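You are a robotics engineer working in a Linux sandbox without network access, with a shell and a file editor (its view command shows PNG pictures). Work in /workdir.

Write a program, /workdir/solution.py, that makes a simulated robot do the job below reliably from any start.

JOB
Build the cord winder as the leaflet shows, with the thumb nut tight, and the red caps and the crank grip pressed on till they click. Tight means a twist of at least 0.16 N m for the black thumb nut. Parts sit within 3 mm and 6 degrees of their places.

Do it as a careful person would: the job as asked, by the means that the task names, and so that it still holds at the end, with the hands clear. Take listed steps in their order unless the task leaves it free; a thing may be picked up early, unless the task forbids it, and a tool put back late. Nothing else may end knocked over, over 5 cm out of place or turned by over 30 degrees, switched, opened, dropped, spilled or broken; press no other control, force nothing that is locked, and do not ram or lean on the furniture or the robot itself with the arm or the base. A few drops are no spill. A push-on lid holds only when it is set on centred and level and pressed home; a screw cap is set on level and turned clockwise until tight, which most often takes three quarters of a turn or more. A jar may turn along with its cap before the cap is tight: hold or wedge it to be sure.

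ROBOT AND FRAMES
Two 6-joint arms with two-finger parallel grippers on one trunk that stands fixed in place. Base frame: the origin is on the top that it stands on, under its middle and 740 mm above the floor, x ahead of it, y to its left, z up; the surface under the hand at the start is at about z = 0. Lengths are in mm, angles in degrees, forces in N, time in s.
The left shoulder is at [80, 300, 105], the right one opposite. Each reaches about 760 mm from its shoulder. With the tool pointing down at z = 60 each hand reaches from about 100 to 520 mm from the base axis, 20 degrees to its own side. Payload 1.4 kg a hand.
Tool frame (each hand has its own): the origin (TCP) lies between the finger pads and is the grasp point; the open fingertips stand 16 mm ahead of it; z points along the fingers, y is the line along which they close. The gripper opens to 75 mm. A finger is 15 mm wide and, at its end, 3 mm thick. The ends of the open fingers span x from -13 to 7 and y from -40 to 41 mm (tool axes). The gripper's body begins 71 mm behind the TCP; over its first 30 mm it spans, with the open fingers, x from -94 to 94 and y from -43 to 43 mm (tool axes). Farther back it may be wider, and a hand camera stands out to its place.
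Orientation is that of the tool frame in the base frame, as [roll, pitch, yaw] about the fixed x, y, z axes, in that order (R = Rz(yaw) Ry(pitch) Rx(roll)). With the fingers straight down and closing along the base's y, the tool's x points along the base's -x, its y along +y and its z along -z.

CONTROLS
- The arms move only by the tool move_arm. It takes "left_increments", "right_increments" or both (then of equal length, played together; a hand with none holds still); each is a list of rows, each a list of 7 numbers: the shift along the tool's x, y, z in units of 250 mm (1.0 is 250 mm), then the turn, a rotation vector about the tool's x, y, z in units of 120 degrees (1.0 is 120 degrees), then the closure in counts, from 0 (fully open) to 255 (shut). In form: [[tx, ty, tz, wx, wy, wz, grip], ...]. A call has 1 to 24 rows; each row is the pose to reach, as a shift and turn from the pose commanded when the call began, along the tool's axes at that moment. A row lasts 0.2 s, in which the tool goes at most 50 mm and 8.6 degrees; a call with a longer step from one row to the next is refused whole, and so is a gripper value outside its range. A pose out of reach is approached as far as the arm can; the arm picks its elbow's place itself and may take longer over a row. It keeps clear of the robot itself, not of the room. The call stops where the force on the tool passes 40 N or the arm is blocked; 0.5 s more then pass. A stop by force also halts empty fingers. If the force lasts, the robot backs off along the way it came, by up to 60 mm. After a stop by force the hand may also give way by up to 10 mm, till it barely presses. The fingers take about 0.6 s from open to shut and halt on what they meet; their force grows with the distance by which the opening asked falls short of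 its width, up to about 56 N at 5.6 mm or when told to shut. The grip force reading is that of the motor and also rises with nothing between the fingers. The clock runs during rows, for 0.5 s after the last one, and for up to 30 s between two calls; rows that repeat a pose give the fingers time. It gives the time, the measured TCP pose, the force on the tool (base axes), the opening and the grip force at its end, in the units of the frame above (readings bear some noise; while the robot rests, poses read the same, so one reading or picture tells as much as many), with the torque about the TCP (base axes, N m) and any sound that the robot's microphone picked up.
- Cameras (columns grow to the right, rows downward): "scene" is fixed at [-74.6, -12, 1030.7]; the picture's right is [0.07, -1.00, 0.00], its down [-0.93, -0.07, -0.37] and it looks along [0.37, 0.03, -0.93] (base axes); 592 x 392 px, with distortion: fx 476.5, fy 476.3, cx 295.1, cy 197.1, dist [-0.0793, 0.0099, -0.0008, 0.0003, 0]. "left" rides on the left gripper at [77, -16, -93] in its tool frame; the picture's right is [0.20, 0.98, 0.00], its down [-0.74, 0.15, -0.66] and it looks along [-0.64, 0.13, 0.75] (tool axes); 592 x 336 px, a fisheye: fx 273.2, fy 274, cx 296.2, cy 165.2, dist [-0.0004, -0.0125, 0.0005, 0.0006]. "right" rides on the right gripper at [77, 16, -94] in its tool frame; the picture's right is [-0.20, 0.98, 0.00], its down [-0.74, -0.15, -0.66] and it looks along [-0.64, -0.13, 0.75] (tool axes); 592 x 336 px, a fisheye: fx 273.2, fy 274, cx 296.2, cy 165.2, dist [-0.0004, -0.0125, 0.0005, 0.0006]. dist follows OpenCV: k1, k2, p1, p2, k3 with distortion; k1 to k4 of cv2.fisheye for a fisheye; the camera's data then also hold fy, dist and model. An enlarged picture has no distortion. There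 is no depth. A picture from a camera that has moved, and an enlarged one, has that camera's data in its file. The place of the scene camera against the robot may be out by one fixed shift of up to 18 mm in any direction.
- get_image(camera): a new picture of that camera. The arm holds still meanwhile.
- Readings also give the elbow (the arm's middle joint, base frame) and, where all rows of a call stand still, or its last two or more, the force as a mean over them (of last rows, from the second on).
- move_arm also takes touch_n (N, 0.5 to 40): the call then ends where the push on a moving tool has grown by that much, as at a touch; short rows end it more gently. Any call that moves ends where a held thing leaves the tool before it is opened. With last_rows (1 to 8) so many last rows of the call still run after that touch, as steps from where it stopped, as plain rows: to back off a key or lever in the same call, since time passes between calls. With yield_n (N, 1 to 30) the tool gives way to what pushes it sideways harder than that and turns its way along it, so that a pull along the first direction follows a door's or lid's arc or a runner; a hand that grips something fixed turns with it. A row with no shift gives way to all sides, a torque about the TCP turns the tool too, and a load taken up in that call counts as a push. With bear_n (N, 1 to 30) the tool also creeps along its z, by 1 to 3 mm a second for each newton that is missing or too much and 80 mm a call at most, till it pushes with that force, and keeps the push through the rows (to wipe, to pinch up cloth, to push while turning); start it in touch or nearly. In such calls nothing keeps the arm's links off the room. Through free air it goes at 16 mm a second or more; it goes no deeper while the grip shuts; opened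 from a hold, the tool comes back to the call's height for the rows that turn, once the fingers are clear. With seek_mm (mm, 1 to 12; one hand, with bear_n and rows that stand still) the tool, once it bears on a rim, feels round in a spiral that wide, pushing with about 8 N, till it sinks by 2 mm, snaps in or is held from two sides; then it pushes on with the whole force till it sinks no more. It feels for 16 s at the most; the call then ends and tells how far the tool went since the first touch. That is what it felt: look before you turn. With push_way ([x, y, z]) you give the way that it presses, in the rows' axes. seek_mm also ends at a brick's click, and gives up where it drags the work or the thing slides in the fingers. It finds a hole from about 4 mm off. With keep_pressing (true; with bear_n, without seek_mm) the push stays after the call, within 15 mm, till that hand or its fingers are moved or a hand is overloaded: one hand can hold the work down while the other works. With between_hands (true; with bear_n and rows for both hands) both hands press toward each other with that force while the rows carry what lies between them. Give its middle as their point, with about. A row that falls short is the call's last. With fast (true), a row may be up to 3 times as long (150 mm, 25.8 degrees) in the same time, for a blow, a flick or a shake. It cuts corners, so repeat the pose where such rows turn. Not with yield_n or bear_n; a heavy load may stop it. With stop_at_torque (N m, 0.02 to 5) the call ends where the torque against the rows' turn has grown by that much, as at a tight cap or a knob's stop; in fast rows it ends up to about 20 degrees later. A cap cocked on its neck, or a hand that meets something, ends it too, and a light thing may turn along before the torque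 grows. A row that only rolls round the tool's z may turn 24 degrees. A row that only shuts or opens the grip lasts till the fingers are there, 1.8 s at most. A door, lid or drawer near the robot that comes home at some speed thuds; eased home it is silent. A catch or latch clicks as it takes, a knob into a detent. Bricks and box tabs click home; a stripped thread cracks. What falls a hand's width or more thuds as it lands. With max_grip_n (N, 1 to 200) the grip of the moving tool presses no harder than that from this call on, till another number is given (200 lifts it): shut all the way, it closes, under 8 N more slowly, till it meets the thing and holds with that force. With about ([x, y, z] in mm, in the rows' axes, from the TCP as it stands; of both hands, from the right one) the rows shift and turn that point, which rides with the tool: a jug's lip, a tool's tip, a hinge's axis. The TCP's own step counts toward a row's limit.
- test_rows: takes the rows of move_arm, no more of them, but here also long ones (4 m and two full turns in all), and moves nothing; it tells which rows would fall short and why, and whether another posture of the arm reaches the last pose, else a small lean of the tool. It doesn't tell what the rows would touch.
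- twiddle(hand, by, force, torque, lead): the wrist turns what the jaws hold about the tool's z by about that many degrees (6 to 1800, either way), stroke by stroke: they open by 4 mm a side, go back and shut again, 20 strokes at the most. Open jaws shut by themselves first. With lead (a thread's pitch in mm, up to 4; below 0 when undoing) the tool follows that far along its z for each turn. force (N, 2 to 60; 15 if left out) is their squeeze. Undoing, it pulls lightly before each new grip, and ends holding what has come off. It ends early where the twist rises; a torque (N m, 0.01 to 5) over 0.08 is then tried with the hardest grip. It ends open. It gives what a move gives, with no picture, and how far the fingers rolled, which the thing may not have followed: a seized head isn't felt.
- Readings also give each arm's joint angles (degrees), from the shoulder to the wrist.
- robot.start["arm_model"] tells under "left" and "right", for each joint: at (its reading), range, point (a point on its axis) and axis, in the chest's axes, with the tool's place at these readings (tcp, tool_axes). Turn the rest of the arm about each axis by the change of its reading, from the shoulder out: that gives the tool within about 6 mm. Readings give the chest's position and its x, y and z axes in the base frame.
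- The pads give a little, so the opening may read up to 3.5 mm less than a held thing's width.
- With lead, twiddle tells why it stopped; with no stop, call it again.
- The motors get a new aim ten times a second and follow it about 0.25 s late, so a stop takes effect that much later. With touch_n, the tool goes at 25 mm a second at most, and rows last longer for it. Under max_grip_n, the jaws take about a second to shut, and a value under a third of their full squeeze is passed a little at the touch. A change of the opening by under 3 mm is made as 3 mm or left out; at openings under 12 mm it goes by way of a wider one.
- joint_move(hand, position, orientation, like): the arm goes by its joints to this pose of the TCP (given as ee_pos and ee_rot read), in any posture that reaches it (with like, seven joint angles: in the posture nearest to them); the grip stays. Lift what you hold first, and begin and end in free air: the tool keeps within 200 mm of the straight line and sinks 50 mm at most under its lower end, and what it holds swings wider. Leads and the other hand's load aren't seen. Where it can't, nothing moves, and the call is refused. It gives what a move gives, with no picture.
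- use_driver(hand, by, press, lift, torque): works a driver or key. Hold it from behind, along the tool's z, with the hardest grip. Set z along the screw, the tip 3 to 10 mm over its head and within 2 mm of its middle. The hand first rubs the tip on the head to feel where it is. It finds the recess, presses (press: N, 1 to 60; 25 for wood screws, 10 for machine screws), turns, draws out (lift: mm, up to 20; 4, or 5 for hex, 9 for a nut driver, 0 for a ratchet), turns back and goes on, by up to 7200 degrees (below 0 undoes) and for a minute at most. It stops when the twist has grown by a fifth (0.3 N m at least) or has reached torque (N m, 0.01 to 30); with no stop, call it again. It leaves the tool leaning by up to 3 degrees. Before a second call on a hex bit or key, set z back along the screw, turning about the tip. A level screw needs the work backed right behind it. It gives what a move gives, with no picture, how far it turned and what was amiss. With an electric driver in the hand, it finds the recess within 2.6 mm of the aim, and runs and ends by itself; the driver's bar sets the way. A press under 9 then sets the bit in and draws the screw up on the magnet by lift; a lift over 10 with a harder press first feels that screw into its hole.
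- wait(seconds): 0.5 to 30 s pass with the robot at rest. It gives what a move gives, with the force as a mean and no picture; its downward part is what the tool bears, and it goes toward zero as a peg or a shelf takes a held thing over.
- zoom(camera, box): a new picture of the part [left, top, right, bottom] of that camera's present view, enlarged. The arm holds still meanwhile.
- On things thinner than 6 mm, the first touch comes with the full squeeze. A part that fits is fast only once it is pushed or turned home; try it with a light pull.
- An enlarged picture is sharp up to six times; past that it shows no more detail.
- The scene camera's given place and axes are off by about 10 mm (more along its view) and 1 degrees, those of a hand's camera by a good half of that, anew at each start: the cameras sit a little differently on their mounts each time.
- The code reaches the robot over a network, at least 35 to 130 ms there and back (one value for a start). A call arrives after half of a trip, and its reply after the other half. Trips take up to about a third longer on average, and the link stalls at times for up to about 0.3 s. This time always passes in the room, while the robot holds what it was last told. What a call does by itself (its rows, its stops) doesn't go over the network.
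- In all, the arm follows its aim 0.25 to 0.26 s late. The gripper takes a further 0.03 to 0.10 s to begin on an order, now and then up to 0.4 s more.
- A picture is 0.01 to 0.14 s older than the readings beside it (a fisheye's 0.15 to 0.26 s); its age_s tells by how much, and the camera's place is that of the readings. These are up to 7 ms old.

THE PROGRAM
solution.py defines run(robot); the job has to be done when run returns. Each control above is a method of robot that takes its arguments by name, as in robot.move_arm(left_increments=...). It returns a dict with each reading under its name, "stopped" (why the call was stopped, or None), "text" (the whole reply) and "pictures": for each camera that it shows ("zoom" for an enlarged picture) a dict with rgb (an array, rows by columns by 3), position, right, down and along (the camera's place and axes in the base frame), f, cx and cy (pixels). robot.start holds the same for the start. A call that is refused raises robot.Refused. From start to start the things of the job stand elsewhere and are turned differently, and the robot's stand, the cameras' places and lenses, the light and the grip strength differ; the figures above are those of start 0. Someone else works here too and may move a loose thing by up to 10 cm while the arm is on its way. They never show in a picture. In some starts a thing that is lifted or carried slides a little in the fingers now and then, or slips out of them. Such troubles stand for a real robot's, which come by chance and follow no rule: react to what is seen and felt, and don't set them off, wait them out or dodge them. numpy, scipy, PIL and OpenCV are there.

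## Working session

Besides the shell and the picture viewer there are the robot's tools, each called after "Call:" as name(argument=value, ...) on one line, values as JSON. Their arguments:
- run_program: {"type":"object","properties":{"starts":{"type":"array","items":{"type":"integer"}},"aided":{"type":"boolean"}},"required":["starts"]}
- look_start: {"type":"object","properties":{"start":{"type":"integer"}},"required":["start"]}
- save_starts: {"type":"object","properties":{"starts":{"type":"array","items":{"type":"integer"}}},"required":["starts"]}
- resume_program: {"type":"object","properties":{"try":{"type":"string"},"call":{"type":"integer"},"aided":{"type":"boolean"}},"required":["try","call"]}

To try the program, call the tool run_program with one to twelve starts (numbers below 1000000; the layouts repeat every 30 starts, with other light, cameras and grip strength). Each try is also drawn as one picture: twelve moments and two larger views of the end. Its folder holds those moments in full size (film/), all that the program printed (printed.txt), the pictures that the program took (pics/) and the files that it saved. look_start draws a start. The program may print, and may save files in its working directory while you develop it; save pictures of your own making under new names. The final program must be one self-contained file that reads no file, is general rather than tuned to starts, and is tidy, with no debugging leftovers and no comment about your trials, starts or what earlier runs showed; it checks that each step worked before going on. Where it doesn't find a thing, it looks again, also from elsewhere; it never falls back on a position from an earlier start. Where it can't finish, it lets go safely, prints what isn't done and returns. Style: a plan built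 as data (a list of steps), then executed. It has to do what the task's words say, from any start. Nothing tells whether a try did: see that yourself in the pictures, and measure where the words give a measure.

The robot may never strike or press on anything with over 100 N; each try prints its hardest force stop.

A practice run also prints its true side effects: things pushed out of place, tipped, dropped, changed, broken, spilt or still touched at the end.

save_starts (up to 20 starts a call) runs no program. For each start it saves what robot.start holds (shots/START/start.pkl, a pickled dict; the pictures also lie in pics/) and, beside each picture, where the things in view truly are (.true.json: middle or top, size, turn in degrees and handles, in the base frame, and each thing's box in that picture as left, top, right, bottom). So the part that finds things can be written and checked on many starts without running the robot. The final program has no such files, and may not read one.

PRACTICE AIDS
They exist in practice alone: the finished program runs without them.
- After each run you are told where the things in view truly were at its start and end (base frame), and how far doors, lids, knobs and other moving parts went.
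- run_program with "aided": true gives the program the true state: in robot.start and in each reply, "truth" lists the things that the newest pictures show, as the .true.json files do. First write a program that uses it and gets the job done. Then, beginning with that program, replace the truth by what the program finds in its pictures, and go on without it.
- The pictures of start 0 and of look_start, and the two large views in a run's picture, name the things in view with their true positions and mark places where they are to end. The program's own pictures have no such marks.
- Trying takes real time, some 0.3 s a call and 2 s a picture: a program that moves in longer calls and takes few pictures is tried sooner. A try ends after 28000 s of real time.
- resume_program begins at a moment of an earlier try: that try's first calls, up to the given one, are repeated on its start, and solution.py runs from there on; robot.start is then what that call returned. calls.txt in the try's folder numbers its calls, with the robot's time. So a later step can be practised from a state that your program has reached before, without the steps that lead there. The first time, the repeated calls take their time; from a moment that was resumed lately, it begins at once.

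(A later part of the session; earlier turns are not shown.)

```bash
cd /workdir && cat src/d_arm.py src/e_table.py
```

```text
# ------------------------------------------------------------------ one arm

# How far each joint trails its command while it slides (degrees).
JOINT_LAG = np.array([0.15, 0.45, 0.4, 0.3, 0.22, 0.2])
# The stiffness of each joint's servo (N m a radian).
JOINT_STIFFNESS = np.array([80, 80, 80, 11, 11, 11])
# How far a joint is sent back before a small move, so that it doesn't stick (degrees).
RUN_UP = 1.3
# How far the arm's calibration may go: its stand (shift, turn), joints 2 to 6, the hand (shift, turn)
# and the lean of its foot.
CALIBRATION_SPREAD = np.array([60, 60, 5, 20, 1, 1, 3, 3, 3, 1.5, 1.5, 2, 0.3, 0.3, 0.3, 0.4, 1.2])


class Trouble(Exception):
    """A step didn't work out; the text says what was seen or felt."""


class Arm:
    """Moves one arm in the working frame and takes pictures with its camera."""

    def __init__(self, robot, name):
        self.robot, self.name, self.side = robot, name, SIDES[name]
        self.reply, self.lens = robot.start, robot.start["pictures"][name]
        self.aim, self.rest = self.reading(), self.joints
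        self.bias, self.grip, self.heard = np.zeros(6), 0, ""
        camera = shift(*self.lens["position"])
        axes = np.array([self.lens[axis] for axis in ("right", "down", "along")]).T
        camera[:3, :3] = Rotation.from_matrix(axes).as_matrix()
        self.set_mount(inverse(self.aim) @ camera)
        self.grey = table_grey(self.lens["rgb"])
        self.set_calibration(np.zeros(len(CALIBRATION_SPREAD)))
        self.load = None

    def set_mount(self, mount):
        self.mount, self.solids = mount, PALM + camera_solids(mount)

    def set_calibration(self, values):
        self.calibration = values
        foot = np.array([60, 300 * self.side, 0])
        leaning = motion(np.radians([0, 0, 0, *values[15:], 0]), foot)
        self.stand = inverse(shift(*values[:3]) @ spin(2, values[3])) @ leaning
        self.foot = carry(self.stand, foot)[:2]
        self.offsets = np.r_[0, values[4:9]]
        self.hand = motion(np.r_[values[9:12], np.radians(values[12:15])], np.zeros(3))

    def correct(self, move, view):
        """Takes the arm, and the view that it has just taken, to be off by this move hereabouts."""
        self.stand = move @ self.stand
        view.camera, view.hand = move @ view.camera, [body.moved(move) for body in view.hand]

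    def reading(self):
        pose = shift(*self.reply[self.name + "_ee_pos"])
        pose[:3, :3] = Rotation.from_euler("xyz", self.reply[self.name + "_ee_rot"], degrees=True).as_matrix()
        return pose

    @property
    def joints(self):
        return solve_joints(self.side, self.reading())

    @property
    def opening(self):
        return self.reply[self.name + "_width"]

    @property
    def tool(self):
        return self.tool_at(self.joints)

    def tool_at(self, q):
        return self.stand @ links(self.side, q + self.offsets)[-1] @ self.hand

    def joints_for(self, tool):
        return solve_joints(self.side, inverse(self.stand) @ tool @ inverse(self.hand)) - self.offsets

    def bearing_to(self, point):
        """The direction in which the arm points when it reaches for the point."""
        return heading(point[:2] - self.foot)

    def reach_to(self, point):
        return np.linalg.norm(point[:2] - self.foot)

    def rows(self, poses):
        steps = [step_of(inverse(self.aim) @ pose, np.zeros(3)) for pose in poses]
        return {self.name + "_increments":
                [[*(step[:3] / 250).tolist(), *(np.degrees(step[3:]) / 120).tolist(), self.grip] for step in steps]}

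    def unfolded(self, joints):
        """Whether the arm keeps clear of itself at these joint angles, with some to spare."""
        poses = [links(self.side, q + [0, -1.5, 1.5, 0, 0, 0])[-1] for q in joints if q[2] > 122]
        return not poses or "fall short" not in self.robot.test_rows(**self.rows(poses))["text"]

    def command(self, path, **options):
        """Sends the joint angles of the path as rows. A stop on torque is told; any other is trouble."""
        poses = [links(self.side, q)[-1] for q in path]
        for first in range(0, len(poses), 24):
            self.reply = self.robot.move_arm(**self.rows(poses[first:first + 24]), **options)
            self.heard += str(self.reply.get("heard") or "")
            self.aim = poses[first:first + 24][-1]
            dbg('HEARD', self.reply["heard"]) if self.reply.get("heard") else None
            stopped = self.reply["stopped"] or ("out of reach" in self.reply["text"] and "out of reach")
            if stopped:
                dbg('STOPPED', stopped, self.opening, self.heard, self.tool[:3, 3], self.reply['text'] if 'reach' in stopped else '')
                self.aim, self.rest = self.reading(), self.joints
                if "torque grew" in stopped:
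                    return False
                raise Trouble(f"the {self.name} arm was stopped: {stopped}")
        return True

    def follow(self, waypoints, pace=30.0, free=True, **options):
        """Goes through joint waypoints by at most pace mm a row, making up for the joints' lag."""
        start = self.joints
        path, last = [], solve_joints(self.side, self.aim)
        for before, q in zip([start] + waypoints, waypoints):
            goal = q + self.bias + JOINT_LAG * np.clip((q - before) / 0.25, -1, 1)
            path += self.between(last, goal, pace)
            last = goal
        self.rest = waypoints[-1] + self.bias
        done = self.command(path + [last], **options)
        if done and free:
            moved = np.abs(waypoints[-1] - ([start] + waypoints)[-2]) > 0.8
            self.bias += np.where(moved, 0.2, 0.05) * np.clip(waypoints[-1] - self.joints, -1.5, 1.5)
        return done

    def relax(self):
        """Stops pushing: the aim comes back to where the arm is."""
        self.follow([self.joints], free=False)

    def nudge(self, turns):
        """Turns some joints by small angles while the others stay."""
        self.rest = self.rest + turns
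        goal = self.rest + JOINT_LAG * np.sign(turns)
        self.command([goal - RUN_UP * np.sign(turns)] * 3 + [goal] * 2)

    def plunge(self, point, depth):
        """Lowers a point that rides with the tool by a turn of the shoulder alone."""
        shoulder = np.eye(6)[1]
        start, self.rest = self.rest, self.rest - shoulder * depth / self.slopes(point)[2, 1]
        way = self.rest - start + shoulder * JOINT_LAG
        self.command([start + way * share for share in (0, 0.25, 0.45, 0.65, 0.85, 1, 1)])

    def push(self, point, force):
        """Sets the servos so that a point of the tool, which is in touch, pushes with this force (N)."""
        torques = force @ np.degrees(self.slopes(point)) / 1000
        goal = self.rest + np.degrees(torques / JOINT_STIFFNESS)
        self.command(self.between(solve_joints(self.side, self.aim), goal, 5.0) + [goal])

    def slopes(self, point):
        """How far a point that rides with the tool goes for a degree of each joint."""
        q, local = self.joints, carry(inverse(self.tool), point)
        return np.array([carry(self.tool_at(q + turn), local) - point for turn in np.eye(6)]).T

    def between(self, first, last, pace):
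        """Evenly spaced joint angles after first and up to last, no row longer than pace."""
        count = 1
        while True:
            path = [first + (last - first) * k / count for k in range(count + 1)]
            poses = [links(self.side, q)[-1] for q in path]
            steps = np.array([step_of(inverse(a) @ b, np.zeros(3)) for a, b in zip(poses, poses[1:])])
            longest = max(np.linalg.norm(steps[:, :3], axis=1).max() / pace,
                          np.degrees(np.linalg.norm(steps[:, 3:], axis=1).max()) / min(8.0, 2 + pace / 4))
            if longest <= 1:
                return path[1:]
            count = max(count + 1, int(count * longest))

    def line(self, goal, pace=10.0, free=True, **options):
        """Takes the tool straight to the goal."""
        start = self.tool
        step = step_of(goal @ inverse(start), start[:3, 3])
        count = int(max(np.linalg.norm(step[:3]) / 25, np.degrees(np.linalg.norm(step[3:])) / 8)) + 1
        waypoints = [self.joints_for(motion(step * k / count, start[:3, 3]) @ start) for k in range(1, count + 1)]
        if min(map(joint_room, waypoints)) < -3:
            raise Trouble(f"the {self.name} arm can't reach that far")
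        return self.follow(waypoints, pace, free, **options)

    def settle(self, goal, within, tries=4):
        """Goes to the goal and corrects till the tool is within so many mm of it."""
        for _ in range(tries):
            self.line(goal)
            if np.linalg.norm(self.tool[:3, 3] - goal[:3, 3]) < within:
                return

    def set_opening(self, opening, **options):
        self.grip = int(round(255 * (1 - np.clip(opening / FULL_OPENING, 0, 1))))
        self.command([solve_joints(self.side, self.aim)] * 2, **options)

    def grips(self, kind):
        return abs(self.opening + 1 - kind.width) < 3

    def pixels(self, points):
        """Where points of the working frame lie in the camera's plain picture."""
        local = carry(inverse(self.tool @ self.mount), np.atleast_2d(points))
        angle = np.minimum(np.arctan2(np.hypot(local[:, 0], local[:, 1]), local[:, 2]), 1.3)
        bent = angle * (1 + np.polyval([*self.lens["dist"][::-1], 0], angle ** 2))
        flat = unit(local[:, :2]) * bent[:, None]
        return flat * [self.lens["f"], self.lens["fy"]] + [self.lens["cx"], self.lens["cy"]]

    def view(self, box):
        """An enlarged picture of the box."""
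        reply = self.robot.zoom(camera=self.name, box=[float(edge) for edge in box])
        tool = self.tool
        hand = fingers(tool, self.opening) + [Body(PALM, tool)]
        return View(reply["pictures"]["zoom"], tool @ self.mount, hand, self.grey)

    def view_of(self, points, margin=8.0):
        """An enlarged picture that takes in the points, as far as the camera sees them."""
        size = np.array(self.lens["rgb"].shape[1::-1])
        pixels = np.clip(self.pixels(points), 0, size)
        low, high = pixels.min(0), pixels.max(0)
        half = np.clip((high - low).max() / 2 + margin, 45, size[1] / 2)
        middle = np.clip((low + high) / 2, half, size - half)
        return self.view(np.r_[middle - half, middle + half])

    def calibrate_camera(self):
        """Finds the camera's place on the hand from pictures of the fingers at two openings."""
        views = []
        for opening in (FULL_OPENING, FULL_OPENING / 2):
            self.set_opening(opening)
            views.append(self.view((150, 70, 440, 336)))
        self.grey = table_grey(views[0].image)
        for view in views:
            view.grey = self.grey
        tool, shots = self.tool, []
        for view in views:
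            to_last = views[-1].camera @ inverse(view.camera)
            view.camera = views[-1].camera
            shots.append((view, [body.moved(to_last) for body in view.hand[:2]], []))
        fit = Fit(shots, views[-1].camera[:3, 3], [8, 8, 8, 0.5, 0.5, 0.5], (60, 45, 30, 20, 14, 10, 7))
        if fit.quality < 0.5:
            raise Trouble(f"the {self.name} camera doesn't show the fingers where they should be")
        self.set_mount(inverse(fit.move @ tool) @ tool @ self.mount)
        return fit


# ------------------------------------------------------------------ what is on the table

class Part(Body):
    """A part of the kit; steps holds the steps of the plan that have been done with it."""

    def __init__(self, kind, pose):
        super().__init__(kind.solids, pose)
        self.kind, self.steps, self.merit = kind, [], 1.0

    @property
    def fitted(self):
        return bool(self.steps)

    @property
    def middle(self):
        return carry(self.pose, (0, 0, self.kind.height / 2))


def about_shaft(degrees):
    return motion([0, 0, 0, 0, 0, math.radians(degrees)], np.r_[SHAFT, 0])


class Table:
    """The things that are known to be there."""

    def __init__(self):
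        self.plate, self.leaflet, self.parts, self.hints = None, None, [], []

    def lose(self, part):
        """Forgets a part, but not where it was."""
        self.parts.remove(part)
        self.hints.append(part.pose[:3, 3])

    def missing(self):
        counts = [(kind, kind.count - sum(part.kind is kind for part in self.parts)) for kind in KINDS]
        return [(kind, count) for kind, count in counts if count > 0]

    def bodies(self, but=()):
        return [body for body in (self.plate, self.leaflet, *self.parts) if body and body not in but]

    def loose(self, kind):
        return [part for part in self.parts if part.kind is kind and not part.fitted]

    def fitted(self, kind):
        return [part for part in self.parts if part.kind is kind and part.fitted]

    def reel(self):
        """The fitted parts that turn together on the shaft."""
        return [part for kind in (ORANGE, PEG, YELLOW, GRIP) for part in self.fitted(kind)]

    def turn_reel(self, degrees):
        for part in self.reel():
            part.pose = about_shaft(degrees) @ part.pose

    def cloud(self, but=()):
        return np.vstack([np.empty((0, 3))] + [body.cloud() for body in self.bodies(but)])


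# ------------------------------------------------------------------ finding a way

TRAVEL_FLOOR, TRAVEL_ROOM = 68.0, 14.0


def hand_bodies(arm, tool, opening):
    return fingers(tool, opening) + fingers(tool, opening, WEBS) + [Body(arm.solids, tool)]


def clearance(arm, q, opening, cloud, load=None):
    """How near the hand at these joint angles, with a load (in the tool's frame), comes to the cloud."""
    tool = arm.tool_at(q)
    bodies = hand_bodies(arm, tool, opening) + ([load.moved(tool)] if load else [])
    bodies.append(Body([WRIST_MOTOR], arm.stand @ links(arm.side, q + arm.offsets)[3]))
    cloud = cloud[np.abs(cloud[:, :2] - tool[:2, 3]).max(1) < 230]
    room = FAR
    for body in bodies:
        lowest = min(carry(body.pose, solid.points)[:, 2].min() for solid in body.solids)
        points = carry(inverse(body.pose), cloud[cloud[:, 2] > lowest - FAR])
        room = min(room, *(solid.distance(points) for solid in body.solids))
    return room


def lowest_point(arm, q, opening, load=None):
    tool = arm.tool_at(q)
    return min(body.corners()[:, 2].min()
               for body in hand_bodies(arm, tool, opening) + ([load.moved(tool)] if load else []))


def leaning_out(arm, tool):
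    """Joint angles for the tool, leaned outward as far as the wrist's range makes it necessary."""
    bearing = math.radians(arm.bearing_to(tool[:3, 3]))
    axis = np.array([math.sin(bearing), -math.cos(bearing), 0])
    for extra in np.radians(np.arange(0, 50, 2)):
        q = arm.joints_for(motion(np.r_[0, 0, 0, axis * extra], tool[:3, 3]) @ tool)
        if joint_room(q) > 0:
            return q
    return None


def route(arm, goal, cloud):
    """Joint waypoints to the goal that keep clear of things: up, over and down, as low as will do."""
    start, end = arm.joints, arm.joints_for(goal)
    if joint_room(end) < -2:
        raise Trouble(f"the {arm.name} arm can't reach there")
    ends = [arm.tool, goal]
    rooms = [clearance(arm, q, arm.opening, cloud, arm.load) for q in (start, end)]
    rooms = [min(TRAVEL_ROOM, room - 3) if room > 0 else -FAR for room in rooms]

    def rise(tool, height):
        return [leaning_out(arm, shift(z=z - tool[2, 3]) @ tool)
                for z in np.linspace(tool[2, 3], height, int(max(height - tool[2, 3], 0) / 20 + 1.9))[1:]]

    def shortfall(q, wanted):
        return wanted - clearance(arm, q, arm.opening, cloud, arm.load)

    best = None
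    for height in np.arange(min(tool[2, 3] for tool in ends), 290, 20):
        up, down = rise(ends[0], height), rise(ends[1], height)
        if any(q is None for q in up + down):
            break
        first, last = ([start] + up)[-1], ([end] + down)[-1]
        over = [first] + arm.between(first, last, 15.0)
        faults = [shortfall(q, rooms[0]) for q in up] + [shortfall(q, rooms[1]) for q in down]
        for q in over:
            way = [np.linalg.norm(arm.tool_at(q)[:2, 3] - tool[:2, 3]) for tool in ends]
            wanted = min(TRAVEL_ROOM, *(max(room, 3) + 0.2 * far for room, far in zip(rooms, way)))
            faults.append(shortfall(q, wanted) + FAR * (shortfall(q, 0) > 0))
            if min(way) > 25:
                faults.append(TRAVEL_FLOOR - lowest_point(arm, q, arm.opening, arm.load))
        if best is None or max(faults) < best[0]:
            best = max(faults), up + ([end] + down)[::-1]
        if best[0] <= 0:
            break
    if best is None or best[0] > TRAVEL_ROOM - 5:
        raise Trouble(f"there is no free way for the {arm.name} arm")
    return best[1]


def travel(arm, table, goal):
    arm.set_calibration(arm.calibration)
    arm.follow(route(arm, goal, table.cloud()), pace=22.0 if arm.load else 38.0)


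def lookout(arm, point, swing, tilt, height):
    """A pose within reach, as near to the wanted one as can be, with the point in view below the fingertips."""
    changes = [(more, up) for more in range(-45, 31, 3) for up in range(-60, 31, 10) if height + up >= 120]
    for more, up in sorted(changes, key=lambda change: abs(change[0]) + abs(change[1]) / 2):
        tool = hand_pose((0, 0, height + up), arm.bearing_to(np.array(point)) + swing, tilt + more)
        camera = (tool @ arm.mount)[:3, 3]
        sight = tool[:3, :3] @ unit(np.array([-0.42, arm.side * 0.1, 1]))
        tool = shift(*(np.array(point) - camera - sight * (point[2] - camera[2]) / sight[2])) @ tool
        if sight[2] < -0.3 and joint_room(arm.joints_for(tool)) > 1 and arm.reach_to(tool[:3, 3]) > 165:
            return tool
    raise Trouble(f"the {arm.name} arm can't get a view of that place")


# ------------------------------------------------------------------ calibrating an arm on the plate

WIDE_BOX = (128, 0, 464, 336)
# Where to look for the plate (robot's frame, for the left arm), and the views of it that fix the
# arm's calibration: (swing, tilt, height).
PLATE_GUESSES = [(330, -30, 15), (330, 120, 15), (330, -170, 15), (220, 0, 15)]
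PLATE_VIEWS = [(0, 22, 185), (-35, 25, 185), (35, 25, 185), (0, 42, 175), (15, 30, 235), (-15, 12, 175)]


def spot_plate(view):
    """The plate's rough pose in a view that shows most of it, else None."""
    seen = view.cover(view.hand, 6) == 0
    evidence = (seen * (view.colour("plate") * (1 - view.colour("green")) - 0.4)).astype(np.float32)
    cells = np.stack(np.meshgrid(np.arange(-100, 101) * 4.0, np.arange(-100, 101) * 4.0, [18.0]), -1)[:, :, 0]
    best = (0.25, None)
    for yaw in range(-90, 90, 4):
        frame = shift(300) @ spin(2, yaw)
        pixels = view.project(carry(frame, cells))
        score = cv2.blur(sample(evidence, pixels) * view.shows(pixels), (33, 65), borderType=cv2.BORDER_CONSTANT)
        if score.max() > best[0]:
            row, column = np.unravel_index(score.argmax(), score.shape)
            best = score.max(), frame @ shift(*cells[row, column, :2])
    return best[1]


def fit_plate(view, pose, spread, colour_windows):
    fit = Fit([(view, [Body(PLATE, pose)], view.hand)], pose[:3, 3], spread, colour_windows)
    return fit, fit.move @ pose


def solve_arm(arm, sights):
    """Calibrates the arm so that the cameras' poses agree with the sights of the plate.

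    A sight holds joint angles, the camera's pose as seen from the plate and that pose's weight.
    """
    def misfit(values):
        arm.set_calibration(values)
        errors = [weight @ step_of(arm.tool_at(q) @ arm.mount @ inverse(camera), camera[:3, 3])
                  for q, camera, weight in sights]
        return np.r_[np.ravel(errors), (values - usual) / CALIBRATION_SPREAD]

    usual = np.r_[arm.calibration[:2], 0, arm.calibration[3], np.zeros(13)]
    arm.set_calibration(least_squares(misfit, arm.calibration, loss="soft_l1", max_nfev=30).x)


def sight_of(q, view, fit, pose):
    """What a fit of the plate tells about the camera that took the view."""
    lever = np.eye(6)
    lever[:3, 3:] = np.cross(view.camera[:3, 3] - pose[:3, 3], np.eye(3))
    lever = np.kron(np.eye(2), pose[:3, :3].T) @ lever
    doubt = lever @ np.linalg.inv(fit.information / 20 + 1e-6 * np.eye(6)) @ lever.T
    doubt += np.diag(np.r_[[0.8] * 3, np.radians([0.15] * 3)] ** 2)
    return q, inverse(pose) @ view.camera, np.linalg.inv(np.linalg.cholesky(doubt))


def find_plate(arm):
    """Ties the arm's frame to the plate with one view."""
    for x, y, z in PLATE_GUESSES:
        travel(arm, Table(), lookout(arm, (x, y * arm.side, z), 0, 35, 195))
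        view = arm.view(WIDE_BOX)
        pose = spot_plate(view)
        if pose is None:
            continue
        fits = [fit_plate(view, pose @ spin(2, turn), [25, 25, 20, 5, 5, 6], (40, 30, 22, 15, 10, 7, 5))
                for turn in (0, 180)]
        fit, pose = max(fits, key=lambda pair: pair[0].quality)
        if fit.quality > 0.45:
            sight = sight_of(arm.joints, view, fit, pose)
            arm.set_calibration(np.r_[pose[:2, 3], 0, heading(pose[:2, 0]), np.zeros(13)])
            solve_arm(arm, [sight])
            return [(arm.joints, view)], [sight]
    raise Trouble(f"the {arm.name} camera doesn't find the base plate")


def retaken(arm, q, view):
    """The view with its camera and hand where the arm's present calibration puts them."""
    move = arm.tool_at(q) @ arm.mount @ inverse(view.camera)
    view.camera, view.hand = move @ view.camera, [body.moved(move) for body in view.hand]
    return view


def calibrate_arm(arm, table):
    """Finds where the arm stands from the plate and how far its joints are off; gives the views."""
    shots, sights = find_plate(arm)
    table.plate = Body(PLATE, np.eye(4))
    for swing, tilt, height in PLATE_VIEWS:
        travel(arm, table, lookout(arm, (0, 0, 20), swing * arm.side, tilt, height))
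        view = arm.view_of(table.plate.corners(), 20)
        shots.append((arm.joints, view))
        fit, pose = fit_plate(view, np.eye(4), [10, 10, 10, 2, 2, 2], (30, 20, 14, 9, 6))
        if fit.quality > 0.45:
            sights.append(sight_of(arm.joints, view, fit, pose))
            solve_arm(arm, sights)
    for _ in range(2):
        fits = [(q, view, *fit_plate(retaken(arm, q, view), np.eye(4), [1, 1, 1, 0.2, 0.2, 0.2], (6,)))
                for q, view in shots]
        sights = [sight_of(*entry) for entry in fits if entry[2].quality > 0.5]
        if len(sights) < 4:
            raise Trouble(f"the {arm.name} arm's views of the plate don't agree")
        solve_arm(arm, sights)
    return [retaken(arm, q, view) for q, view in shots]
```

```bash
cd /workdir && cat src/f_survey.py src/g_grasp.py
```

```text
# ------------------------------------------------------------------ finding the leaflet and the parts

def find_leaflet(views, table):
    """The leaflet, from the places where its white margin is brighter than what lies around it."""
    half = LEAFLET_WIDTH / 2
    edge = np.array([(0, y, 0) for y in np.linspace(4 - half, half - 4, 14)]
                    + [(0, side * half, z) for side in (1, -1) for z in range(8, 80, 12)])
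    outward = np.where(edge[:, 2:] > 0, np.sign(edge) * [0, 1, 0], -UP)
    probes = carry(LEAFLET_LEAN, edge + outward * np.array([-4, 5, 16])[:, None, None])
    maps = [(view, np.log(view.image[..., 1] + 4), 1.0 - view.cover(view.hand + [table.plate], 3)) for view in views]

    def best_of(xs, ys, yaws):
        places = np.array([(x, y, yaw) for x in xs for y in ys for yaw in yaws])
        turned = {yaw: carry(spin(2, yaw), probes) for yaw in yaws}
        points = np.array([turned[yaw] + (x, y, 0) for x, y, yaw in places], np.float32)
        total, seen = 0.0, 1.0
        for view, brightness, free in maps:
            pixels = view.project(points)
            level = sample(brightness, pixels)
            weight = (sample(free, pixels) * view.shows(pixels)).min(1)
            total += weight * np.clip((level[:, 0] - level[:, 1:].max(1)) / 0.15, -0.3, 1)
            seen += weight
        scores = (total / seen).mean(1)
        return scores.max(), places[scores.argmax()]

    _, (x, y, yaw) = best_of(range(160, 340, 6), range(-220, 221, 8), range(-9, 10, 3))
    score, (x, y, yaw) = best_of(x + np.arange(-8, 9, 2), y + np.arange(-12, 13, 3), yaw + np.arange(-2, 3))
    dbg('leaflet', score, x, y, yaw)
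    return Body(LEAFLET, shift(x, y) @ spin(2, yaw)) if score > 0.25 else None


def turned_to_marks(view, kind, pose, others):
    """The pose, turned about its axis so that studs, holes and pin lie where the colour has gaps."""
    if not len(kind.marks):
        return pose
    poses = [pose @ spin(2, yaw) for yaw in range(0, 360, 2)]
    pixels = view.project(np.array([carry(pose, kind.marks) for pose in poses]))
    face = view.cover([Body(kind.solids[:1], pose @ np.diag([0.95, 0.95, 1, 1]))]) > view.cover(others, 6)
    gaps = cv2.GaussianBlur(np.where(face, 1 - view.colour(kind.colour), 0.1), (0, 0), 2 * view.scale(pose[:3, 3]))
    return poses[np.argmax((sample(gaps, pixels) * view.shows(pixels)).sum(1))]


def likeness(view, part, others):
    """How fully the part's colour fills its place in the view without spilling over its outline."""
    own, band = view.cover([part]), max(2, round(3 * view.scale(part.middle)))
    free = view.cover(others, 2) == 0
    inside, outside = free & (own > 0), free & (view.cover([part], band) > view.cover([part], 1))
    colour = view.colour(part.kind.colour)
    return colour[inside].sum() / (inside.sum() + 20) - colour[outside].sum() / (outside.sum() + 20)


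def fit_resting(view, part, others, reach):
    """The part where it rests according to the view, within reach of where it was thought to be."""
    others = view.near(part, others + view.hand, reach)
    pose = search(view, [part], others, part.middle, reach, True) @ part.pose
    part = Part(part.kind, turned_to_marks(view, part.kind, pose, others))
    turn = 0.01 if lean(part.pose) < 45 and not len(part.kind.marks) else 8
    scale = view.scale(part.middle)
    fit = Fit([(view, [part], others)], part.middle, [5, 5, 1, 0.01, 0.01, turn],
              narrowing(scale * max(3, part.kind.radius / 9)) + [4], narrowing(1.2 * scale) + [4, 3, 2.5])
    part = Part(part.kind, fit.move @ part.pose)
    part.merit = fit.quality * likeness(view, part, others)
    return part


TABLE_CELLS = np.stack(np.meshgrid(np.arange(-210.0, 330, 3), np.arange(-450.0, 540, 3), [0.0]), -1)[:, :, 0]
FAIR_MERIT = 0.22


def find_parts(views, kind, known, count):
    """Up to count parts of the kind that the views show beside the known bodies."""
    cells = TABLE_CELLS + UP * kind.solids[0].centre[2]
    pixels = [view.project(cells) for view in views]
    weights = [view.shows(at) * view.scale(cells) for view, at in zip(views, pixels)]
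    colours = [sample(view.colour(kind.colour), at) for view, at in zip(views, pixels)]

    def mask(bodies):
        for view, at, weight in zip(views, pixels, weights):
            weight *= 1 - sample(view.cover(bodies or view.hand, 4), at)

    mask(None)
    mask(known)
    found, untried, size = [], np.ones(cells.shape[:2]), int(kind.radius / 2)
    for _ in range(count + 7):
        votes = sum(weight * colour for weight, colour in zip(weights, colours)) / (sum(weights) + 0.8)
        votes = (cv2.blur(votes, (size, size)) - cv2.blur(votes, (3 * size, 3 * size))) * untried
        cell = np.unravel_index(votes.argmax(), votes.shape)
        if votes[cell] < 0.12 or len(found) == count:
            break
        guess = Part(kind, shift(*cells[cell][:2]))
        best = sorted(views, key=lambda view: -view.clarity(guess, known + found))[:3]
        part = max((fit_resting(view, guess, known + found, 25) for view in best), key=lambda part: part.merit)
        dbg(kind.name, round(votes[cell], 2), cells[cell], part.pose[:2, 3], round(part.merit, 2))
        untried *= np.linalg.norm(cells - cells[cell], axis=2) > kind.radius
        if part.merit > FAIR_MERIT:
            found.append(part)
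            mask([part])
    return found


# Places to look at for loose parts (for the left arm): x, y and the hand's tilt.
LOOKOUTS = [(130, 120, 30), (150, 240, 25), (130, 370, 20), (-70, 320, 5)]
MIRROR_Y = 60.0


def park(arm, table):
    goal = shift(*arm.foot) @ spin(2, 25 * arm.side) @ hand_pose((215, 0, 175), 0, 10)
    if np.linalg.norm(arm.tool[:3, 3] - goal[:3, 3]) > 25:
        travel(arm, table, goal)


def make_room(arms, table, arm):
    for other in arms:
        if other is not arm:
            park(other, table)


def lookouts(arm):
    return [(np.array([x, y if arm.side > 0 else MIRROR_Y - y, 0]), tilt) for x, y, tilt in LOOKOUTS]


def look_around(arm, table):
    views = []
    for point, tilt in lookouts(arm):
        travel(arm, table, lookout(arm, point, 0, tilt, 180))
        views.append(arm.view(WIDE_BOX))
    park(arm, table)
    return views


def find_missing(arms, table):
    """Looks for the parts whose place isn't known: where they were last, then all over the table."""
    looks = [(min(arms, key=lambda arm: arm.reach_to(point)), point, swing, 25)
             for swing in (0, 35, -35) for point in table.hints]
    near_first = sorted(arms, key=lambda arm: sum(arm.reach_to(point) for point in table.hints))
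    looks += [(arm, point, swing, tilt) for swing in (0, 30) for arm in near_first for point, tilt in lookouts(arm)]
    views = []
    for arm, point, swing, tilt in looks:
        if not table.missing():
            table.hints = []
            return
        try:
            make_room(arms, table, arm)
            travel(arm, table, lookout(arm, point, swing, tilt, 180))
        except Trouble:
            continue
        arm.set_opening(0)
        views = views[-2:] + [arm.view(WIDE_BOX)]
        for kind, count in table.missing():
            table.parts += find_parts(views, kind, table.bodies(), count)


def survey(arms, table):
    for arm in arms:
        travel(arm, table, hand_pose((300, 380 * arm.side, 150), 25 * arm.side, 8))
        arm.calibrate_camera()
    views = []
    for arm in arms:
        arm.set_opening(0)
        views += calibrate_arm(arm, table) + look_around(arm, table)
        dbg(arm.name, arm.calibration)
    table.leaflet = find_leaflet(views, table)
    for kind in KINDS:
        table.parts += find_parts(views, kind, table.bodies(), kind.count)
    find_missing(arms, table)


# ------------------------------------------------------------------ choosing a grasp

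PINCH, FINGERTIP = 11.0, 16.0
HOVER, ABOVE, GAP = 50.0, 22.0, 6.0
PICK_PLAY, RELEASE_PLAY = 13.0, 8.0
# The hand's tilt and its swing from the arm's own direction that are liked best at each new attempt.
MANNERS = [(20, 0), (27, 20), (20, -20), (14, 0), (27, -30), (20, 30), (20, 0)]


class Step:
    """One thing to be done with a part at a post, which stands at a place on the plate or on a carrier.

    gates: the heights at which the part may catch on its way down, the first being the post's end,
    each with how well the part has to be centred there; seat: the height of its foot at the end.
    """

    def __init__(self, name, action, kind, carrier, at, gates, seat):
        self.name, self.action, self.kind, self.carrier = name, action, kind, carrier
        self.at, self.gates, self.top, self.seat = at, gates, gates[0][0], seat

    def pose(self, table, height):
        """The pose of the part with its foot at this height on the post."""
        return (table.fitted(self.carrier)[0].pose if self.carrier else np.eye(4)) @ shift(*self.at, height)


def grasp_pose(foot, kind, bearing, tilt):
    """The tool as it holds an upright part whose foot is at the given point."""
    corner = (FINGERTIP - PINCH) * math.cos(math.radians(tilt)) + 6 * abs(math.sin(math.radians(tilt)))
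    return hand_pose(foot + UP * (kind.tips + corner), bearing, tilt) @ shift(z=-PINCH)


def ease(arm, tools, opening, cloud):
    """How comfortably the hand takes these poses: 0 with room to spare, -99 not at all."""
    joints = [arm.joints_for(tool) for tool in tools]
    room, reaches = min(map(joint_room, joints)), [arm.reach_to(tool[:3, 3]) for tool in tools]
    if room < 1.5 or min(reaches) < 120:
        return -99.0
    cloud = cloud[cloud[:, 2] > min(lowest_point(arm, q, opening) for q in joints) - 1]
    free = min(clearance(arm, q, opening, cloud) for q in joints)
    if free < 1.5 or not arm.unfolded(joints):
        return -99.0
    return 1.5 * min(free - 8, 0) + 0.5 * min(room - 6, 0) + 0.06 * min(500 - max(reaches), 0)


def sight_room(camera, point, cloud):
    """How far the line of sight to the point passes from the things that rise above it."""
    cloud = cloud[(cloud[:, 2] > point[2] + 2) & (np.linalg.norm(cloud - point, axis=1) < 150)] - point
    way = unit(camera - point)
    return np.linalg.norm(cloud - np.outer(np.maximum(cloud @ way, 0), way), axis=1).min(initial=FAR)


def best_bearing(liked, rate, bearings=None):
    """The best rating and its bearing; the farther from the liked one, the worse."""
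    best = (-99.0, liked)
    for bearing in sorted(liked + np.arange(-100, 101, 10) if bearings is None else bearings,
                          key=lambda bearing: abs(wrap(bearing - liked))):
        cost = (wrap(bearing - liked) / 45) ** 2
        if -cost > best[0]:
            best = max(best, (rate(bearing) - cost, bearing))
    return best


def lowest_hold(step):
    """The height down to which the hand can take the part before the post's end meets its palm."""
    return max(step.seat, step.top - step.kind.tips - 66)


def wanted_yaw(table, kind):
    """The turn of a disc in its place: the crank toward the robot, the holes over the pegs."""
    return wrap(heading(table.fitted(ORANGE)[0].pose[:2, 0]), 60) if kind is YELLOW else 0.0


class Grasp:
    """How one arm takes a part and brings it to its post: a tilt, and a bearing at each end."""

    def __init__(self, arm, table, step, part, tilt, swing):
        self.arm, self.part, self.tilt = arm, part, tilt
        kind, cloud, end = part.kind, table.cloud([part]), step.pose(table, step.top)[:3, 3]
        feet = [step.pose(table, height)[:3, 3] for height in (lowest_hold(step), step.top + ABOVE)]
        turn = wanted_yaw(table, kind) - heading(part.pose[:2, 0])

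        def rate_pick(bearing):
            tool = grasp_pose(part.pose[:3, 3], kind, bearing, tilt)
            tools = [tool @ shift(z=-back) for back in (0, HOVER / 2, HOVER)] + [shift(z=30) @ tool]
            return ease(arm, tools, kind.width + PICK_PLAY, cloud)

        def rate_place(bearing):
            tools = [grasp_pose(foot, kind, bearing, tilt) for foot in feet]
            hidden = 0.2 * min(sight_room((tools[1] @ arm.mount)[:3, 3], end, cloud) - 25, 0)
            askew = kind is YELLOW and abs(wrap(bearing - self.pick_bearing - turn)) > 1
            return ease(arm, tools, kind.width + RELEASE_PLAY, cloud) + hidden - 1.2 * askew

        pick, self.pick_bearing = best_bearing(arm.bearing_to(part.middle) + swing, rate_pick)
        bearings = self.pick_bearing + turn + np.arange(0, 360, 60) if len(kind.marks) else None
        place, self.place_bearing = best_bearing(arm.bearing_to(end) + swing, rate_place, bearings)
        self.rating = pick + place


def choose_grasp(arms, table, step, attempt):
    """The easiest way to do the step; a part that hangs on its post already has to be the one."""
    post = step.pose(table, 0)[:2, 3]
    parts = table.loose(step.kind)
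    parts = [part for part in parts if np.linalg.norm(part.pose[:2, 3] - post) < 5] or parts
    if not parts:
        raise Trouble(f"no {step.kind.name} is to be found")
    options = sorted(((arm, part) for part in parts for arm in arms),
                     key=lambda option: option[0].reach_to(option[1].middle))
    (liked, swing), best = MANNERS[attempt], None
    for arm, part in options:
        for tilt in sorted((20, 27, 14, 34, 7, 41), key=lambda tilt: abs(tilt - liked - 2)):
            grasp = Grasp(arm, table, step, part, tilt, swing)
            grasp.rating -= ((tilt - liked) / 12) ** 2
            if best is None or grasp.rating > best.rating:
                best = grasp
            if best.rating > -2.5:
                return best
    if best.rating < -40:
        raise Trouble(f"no hand can take a {step.kind.name} to its place")
    return best
```

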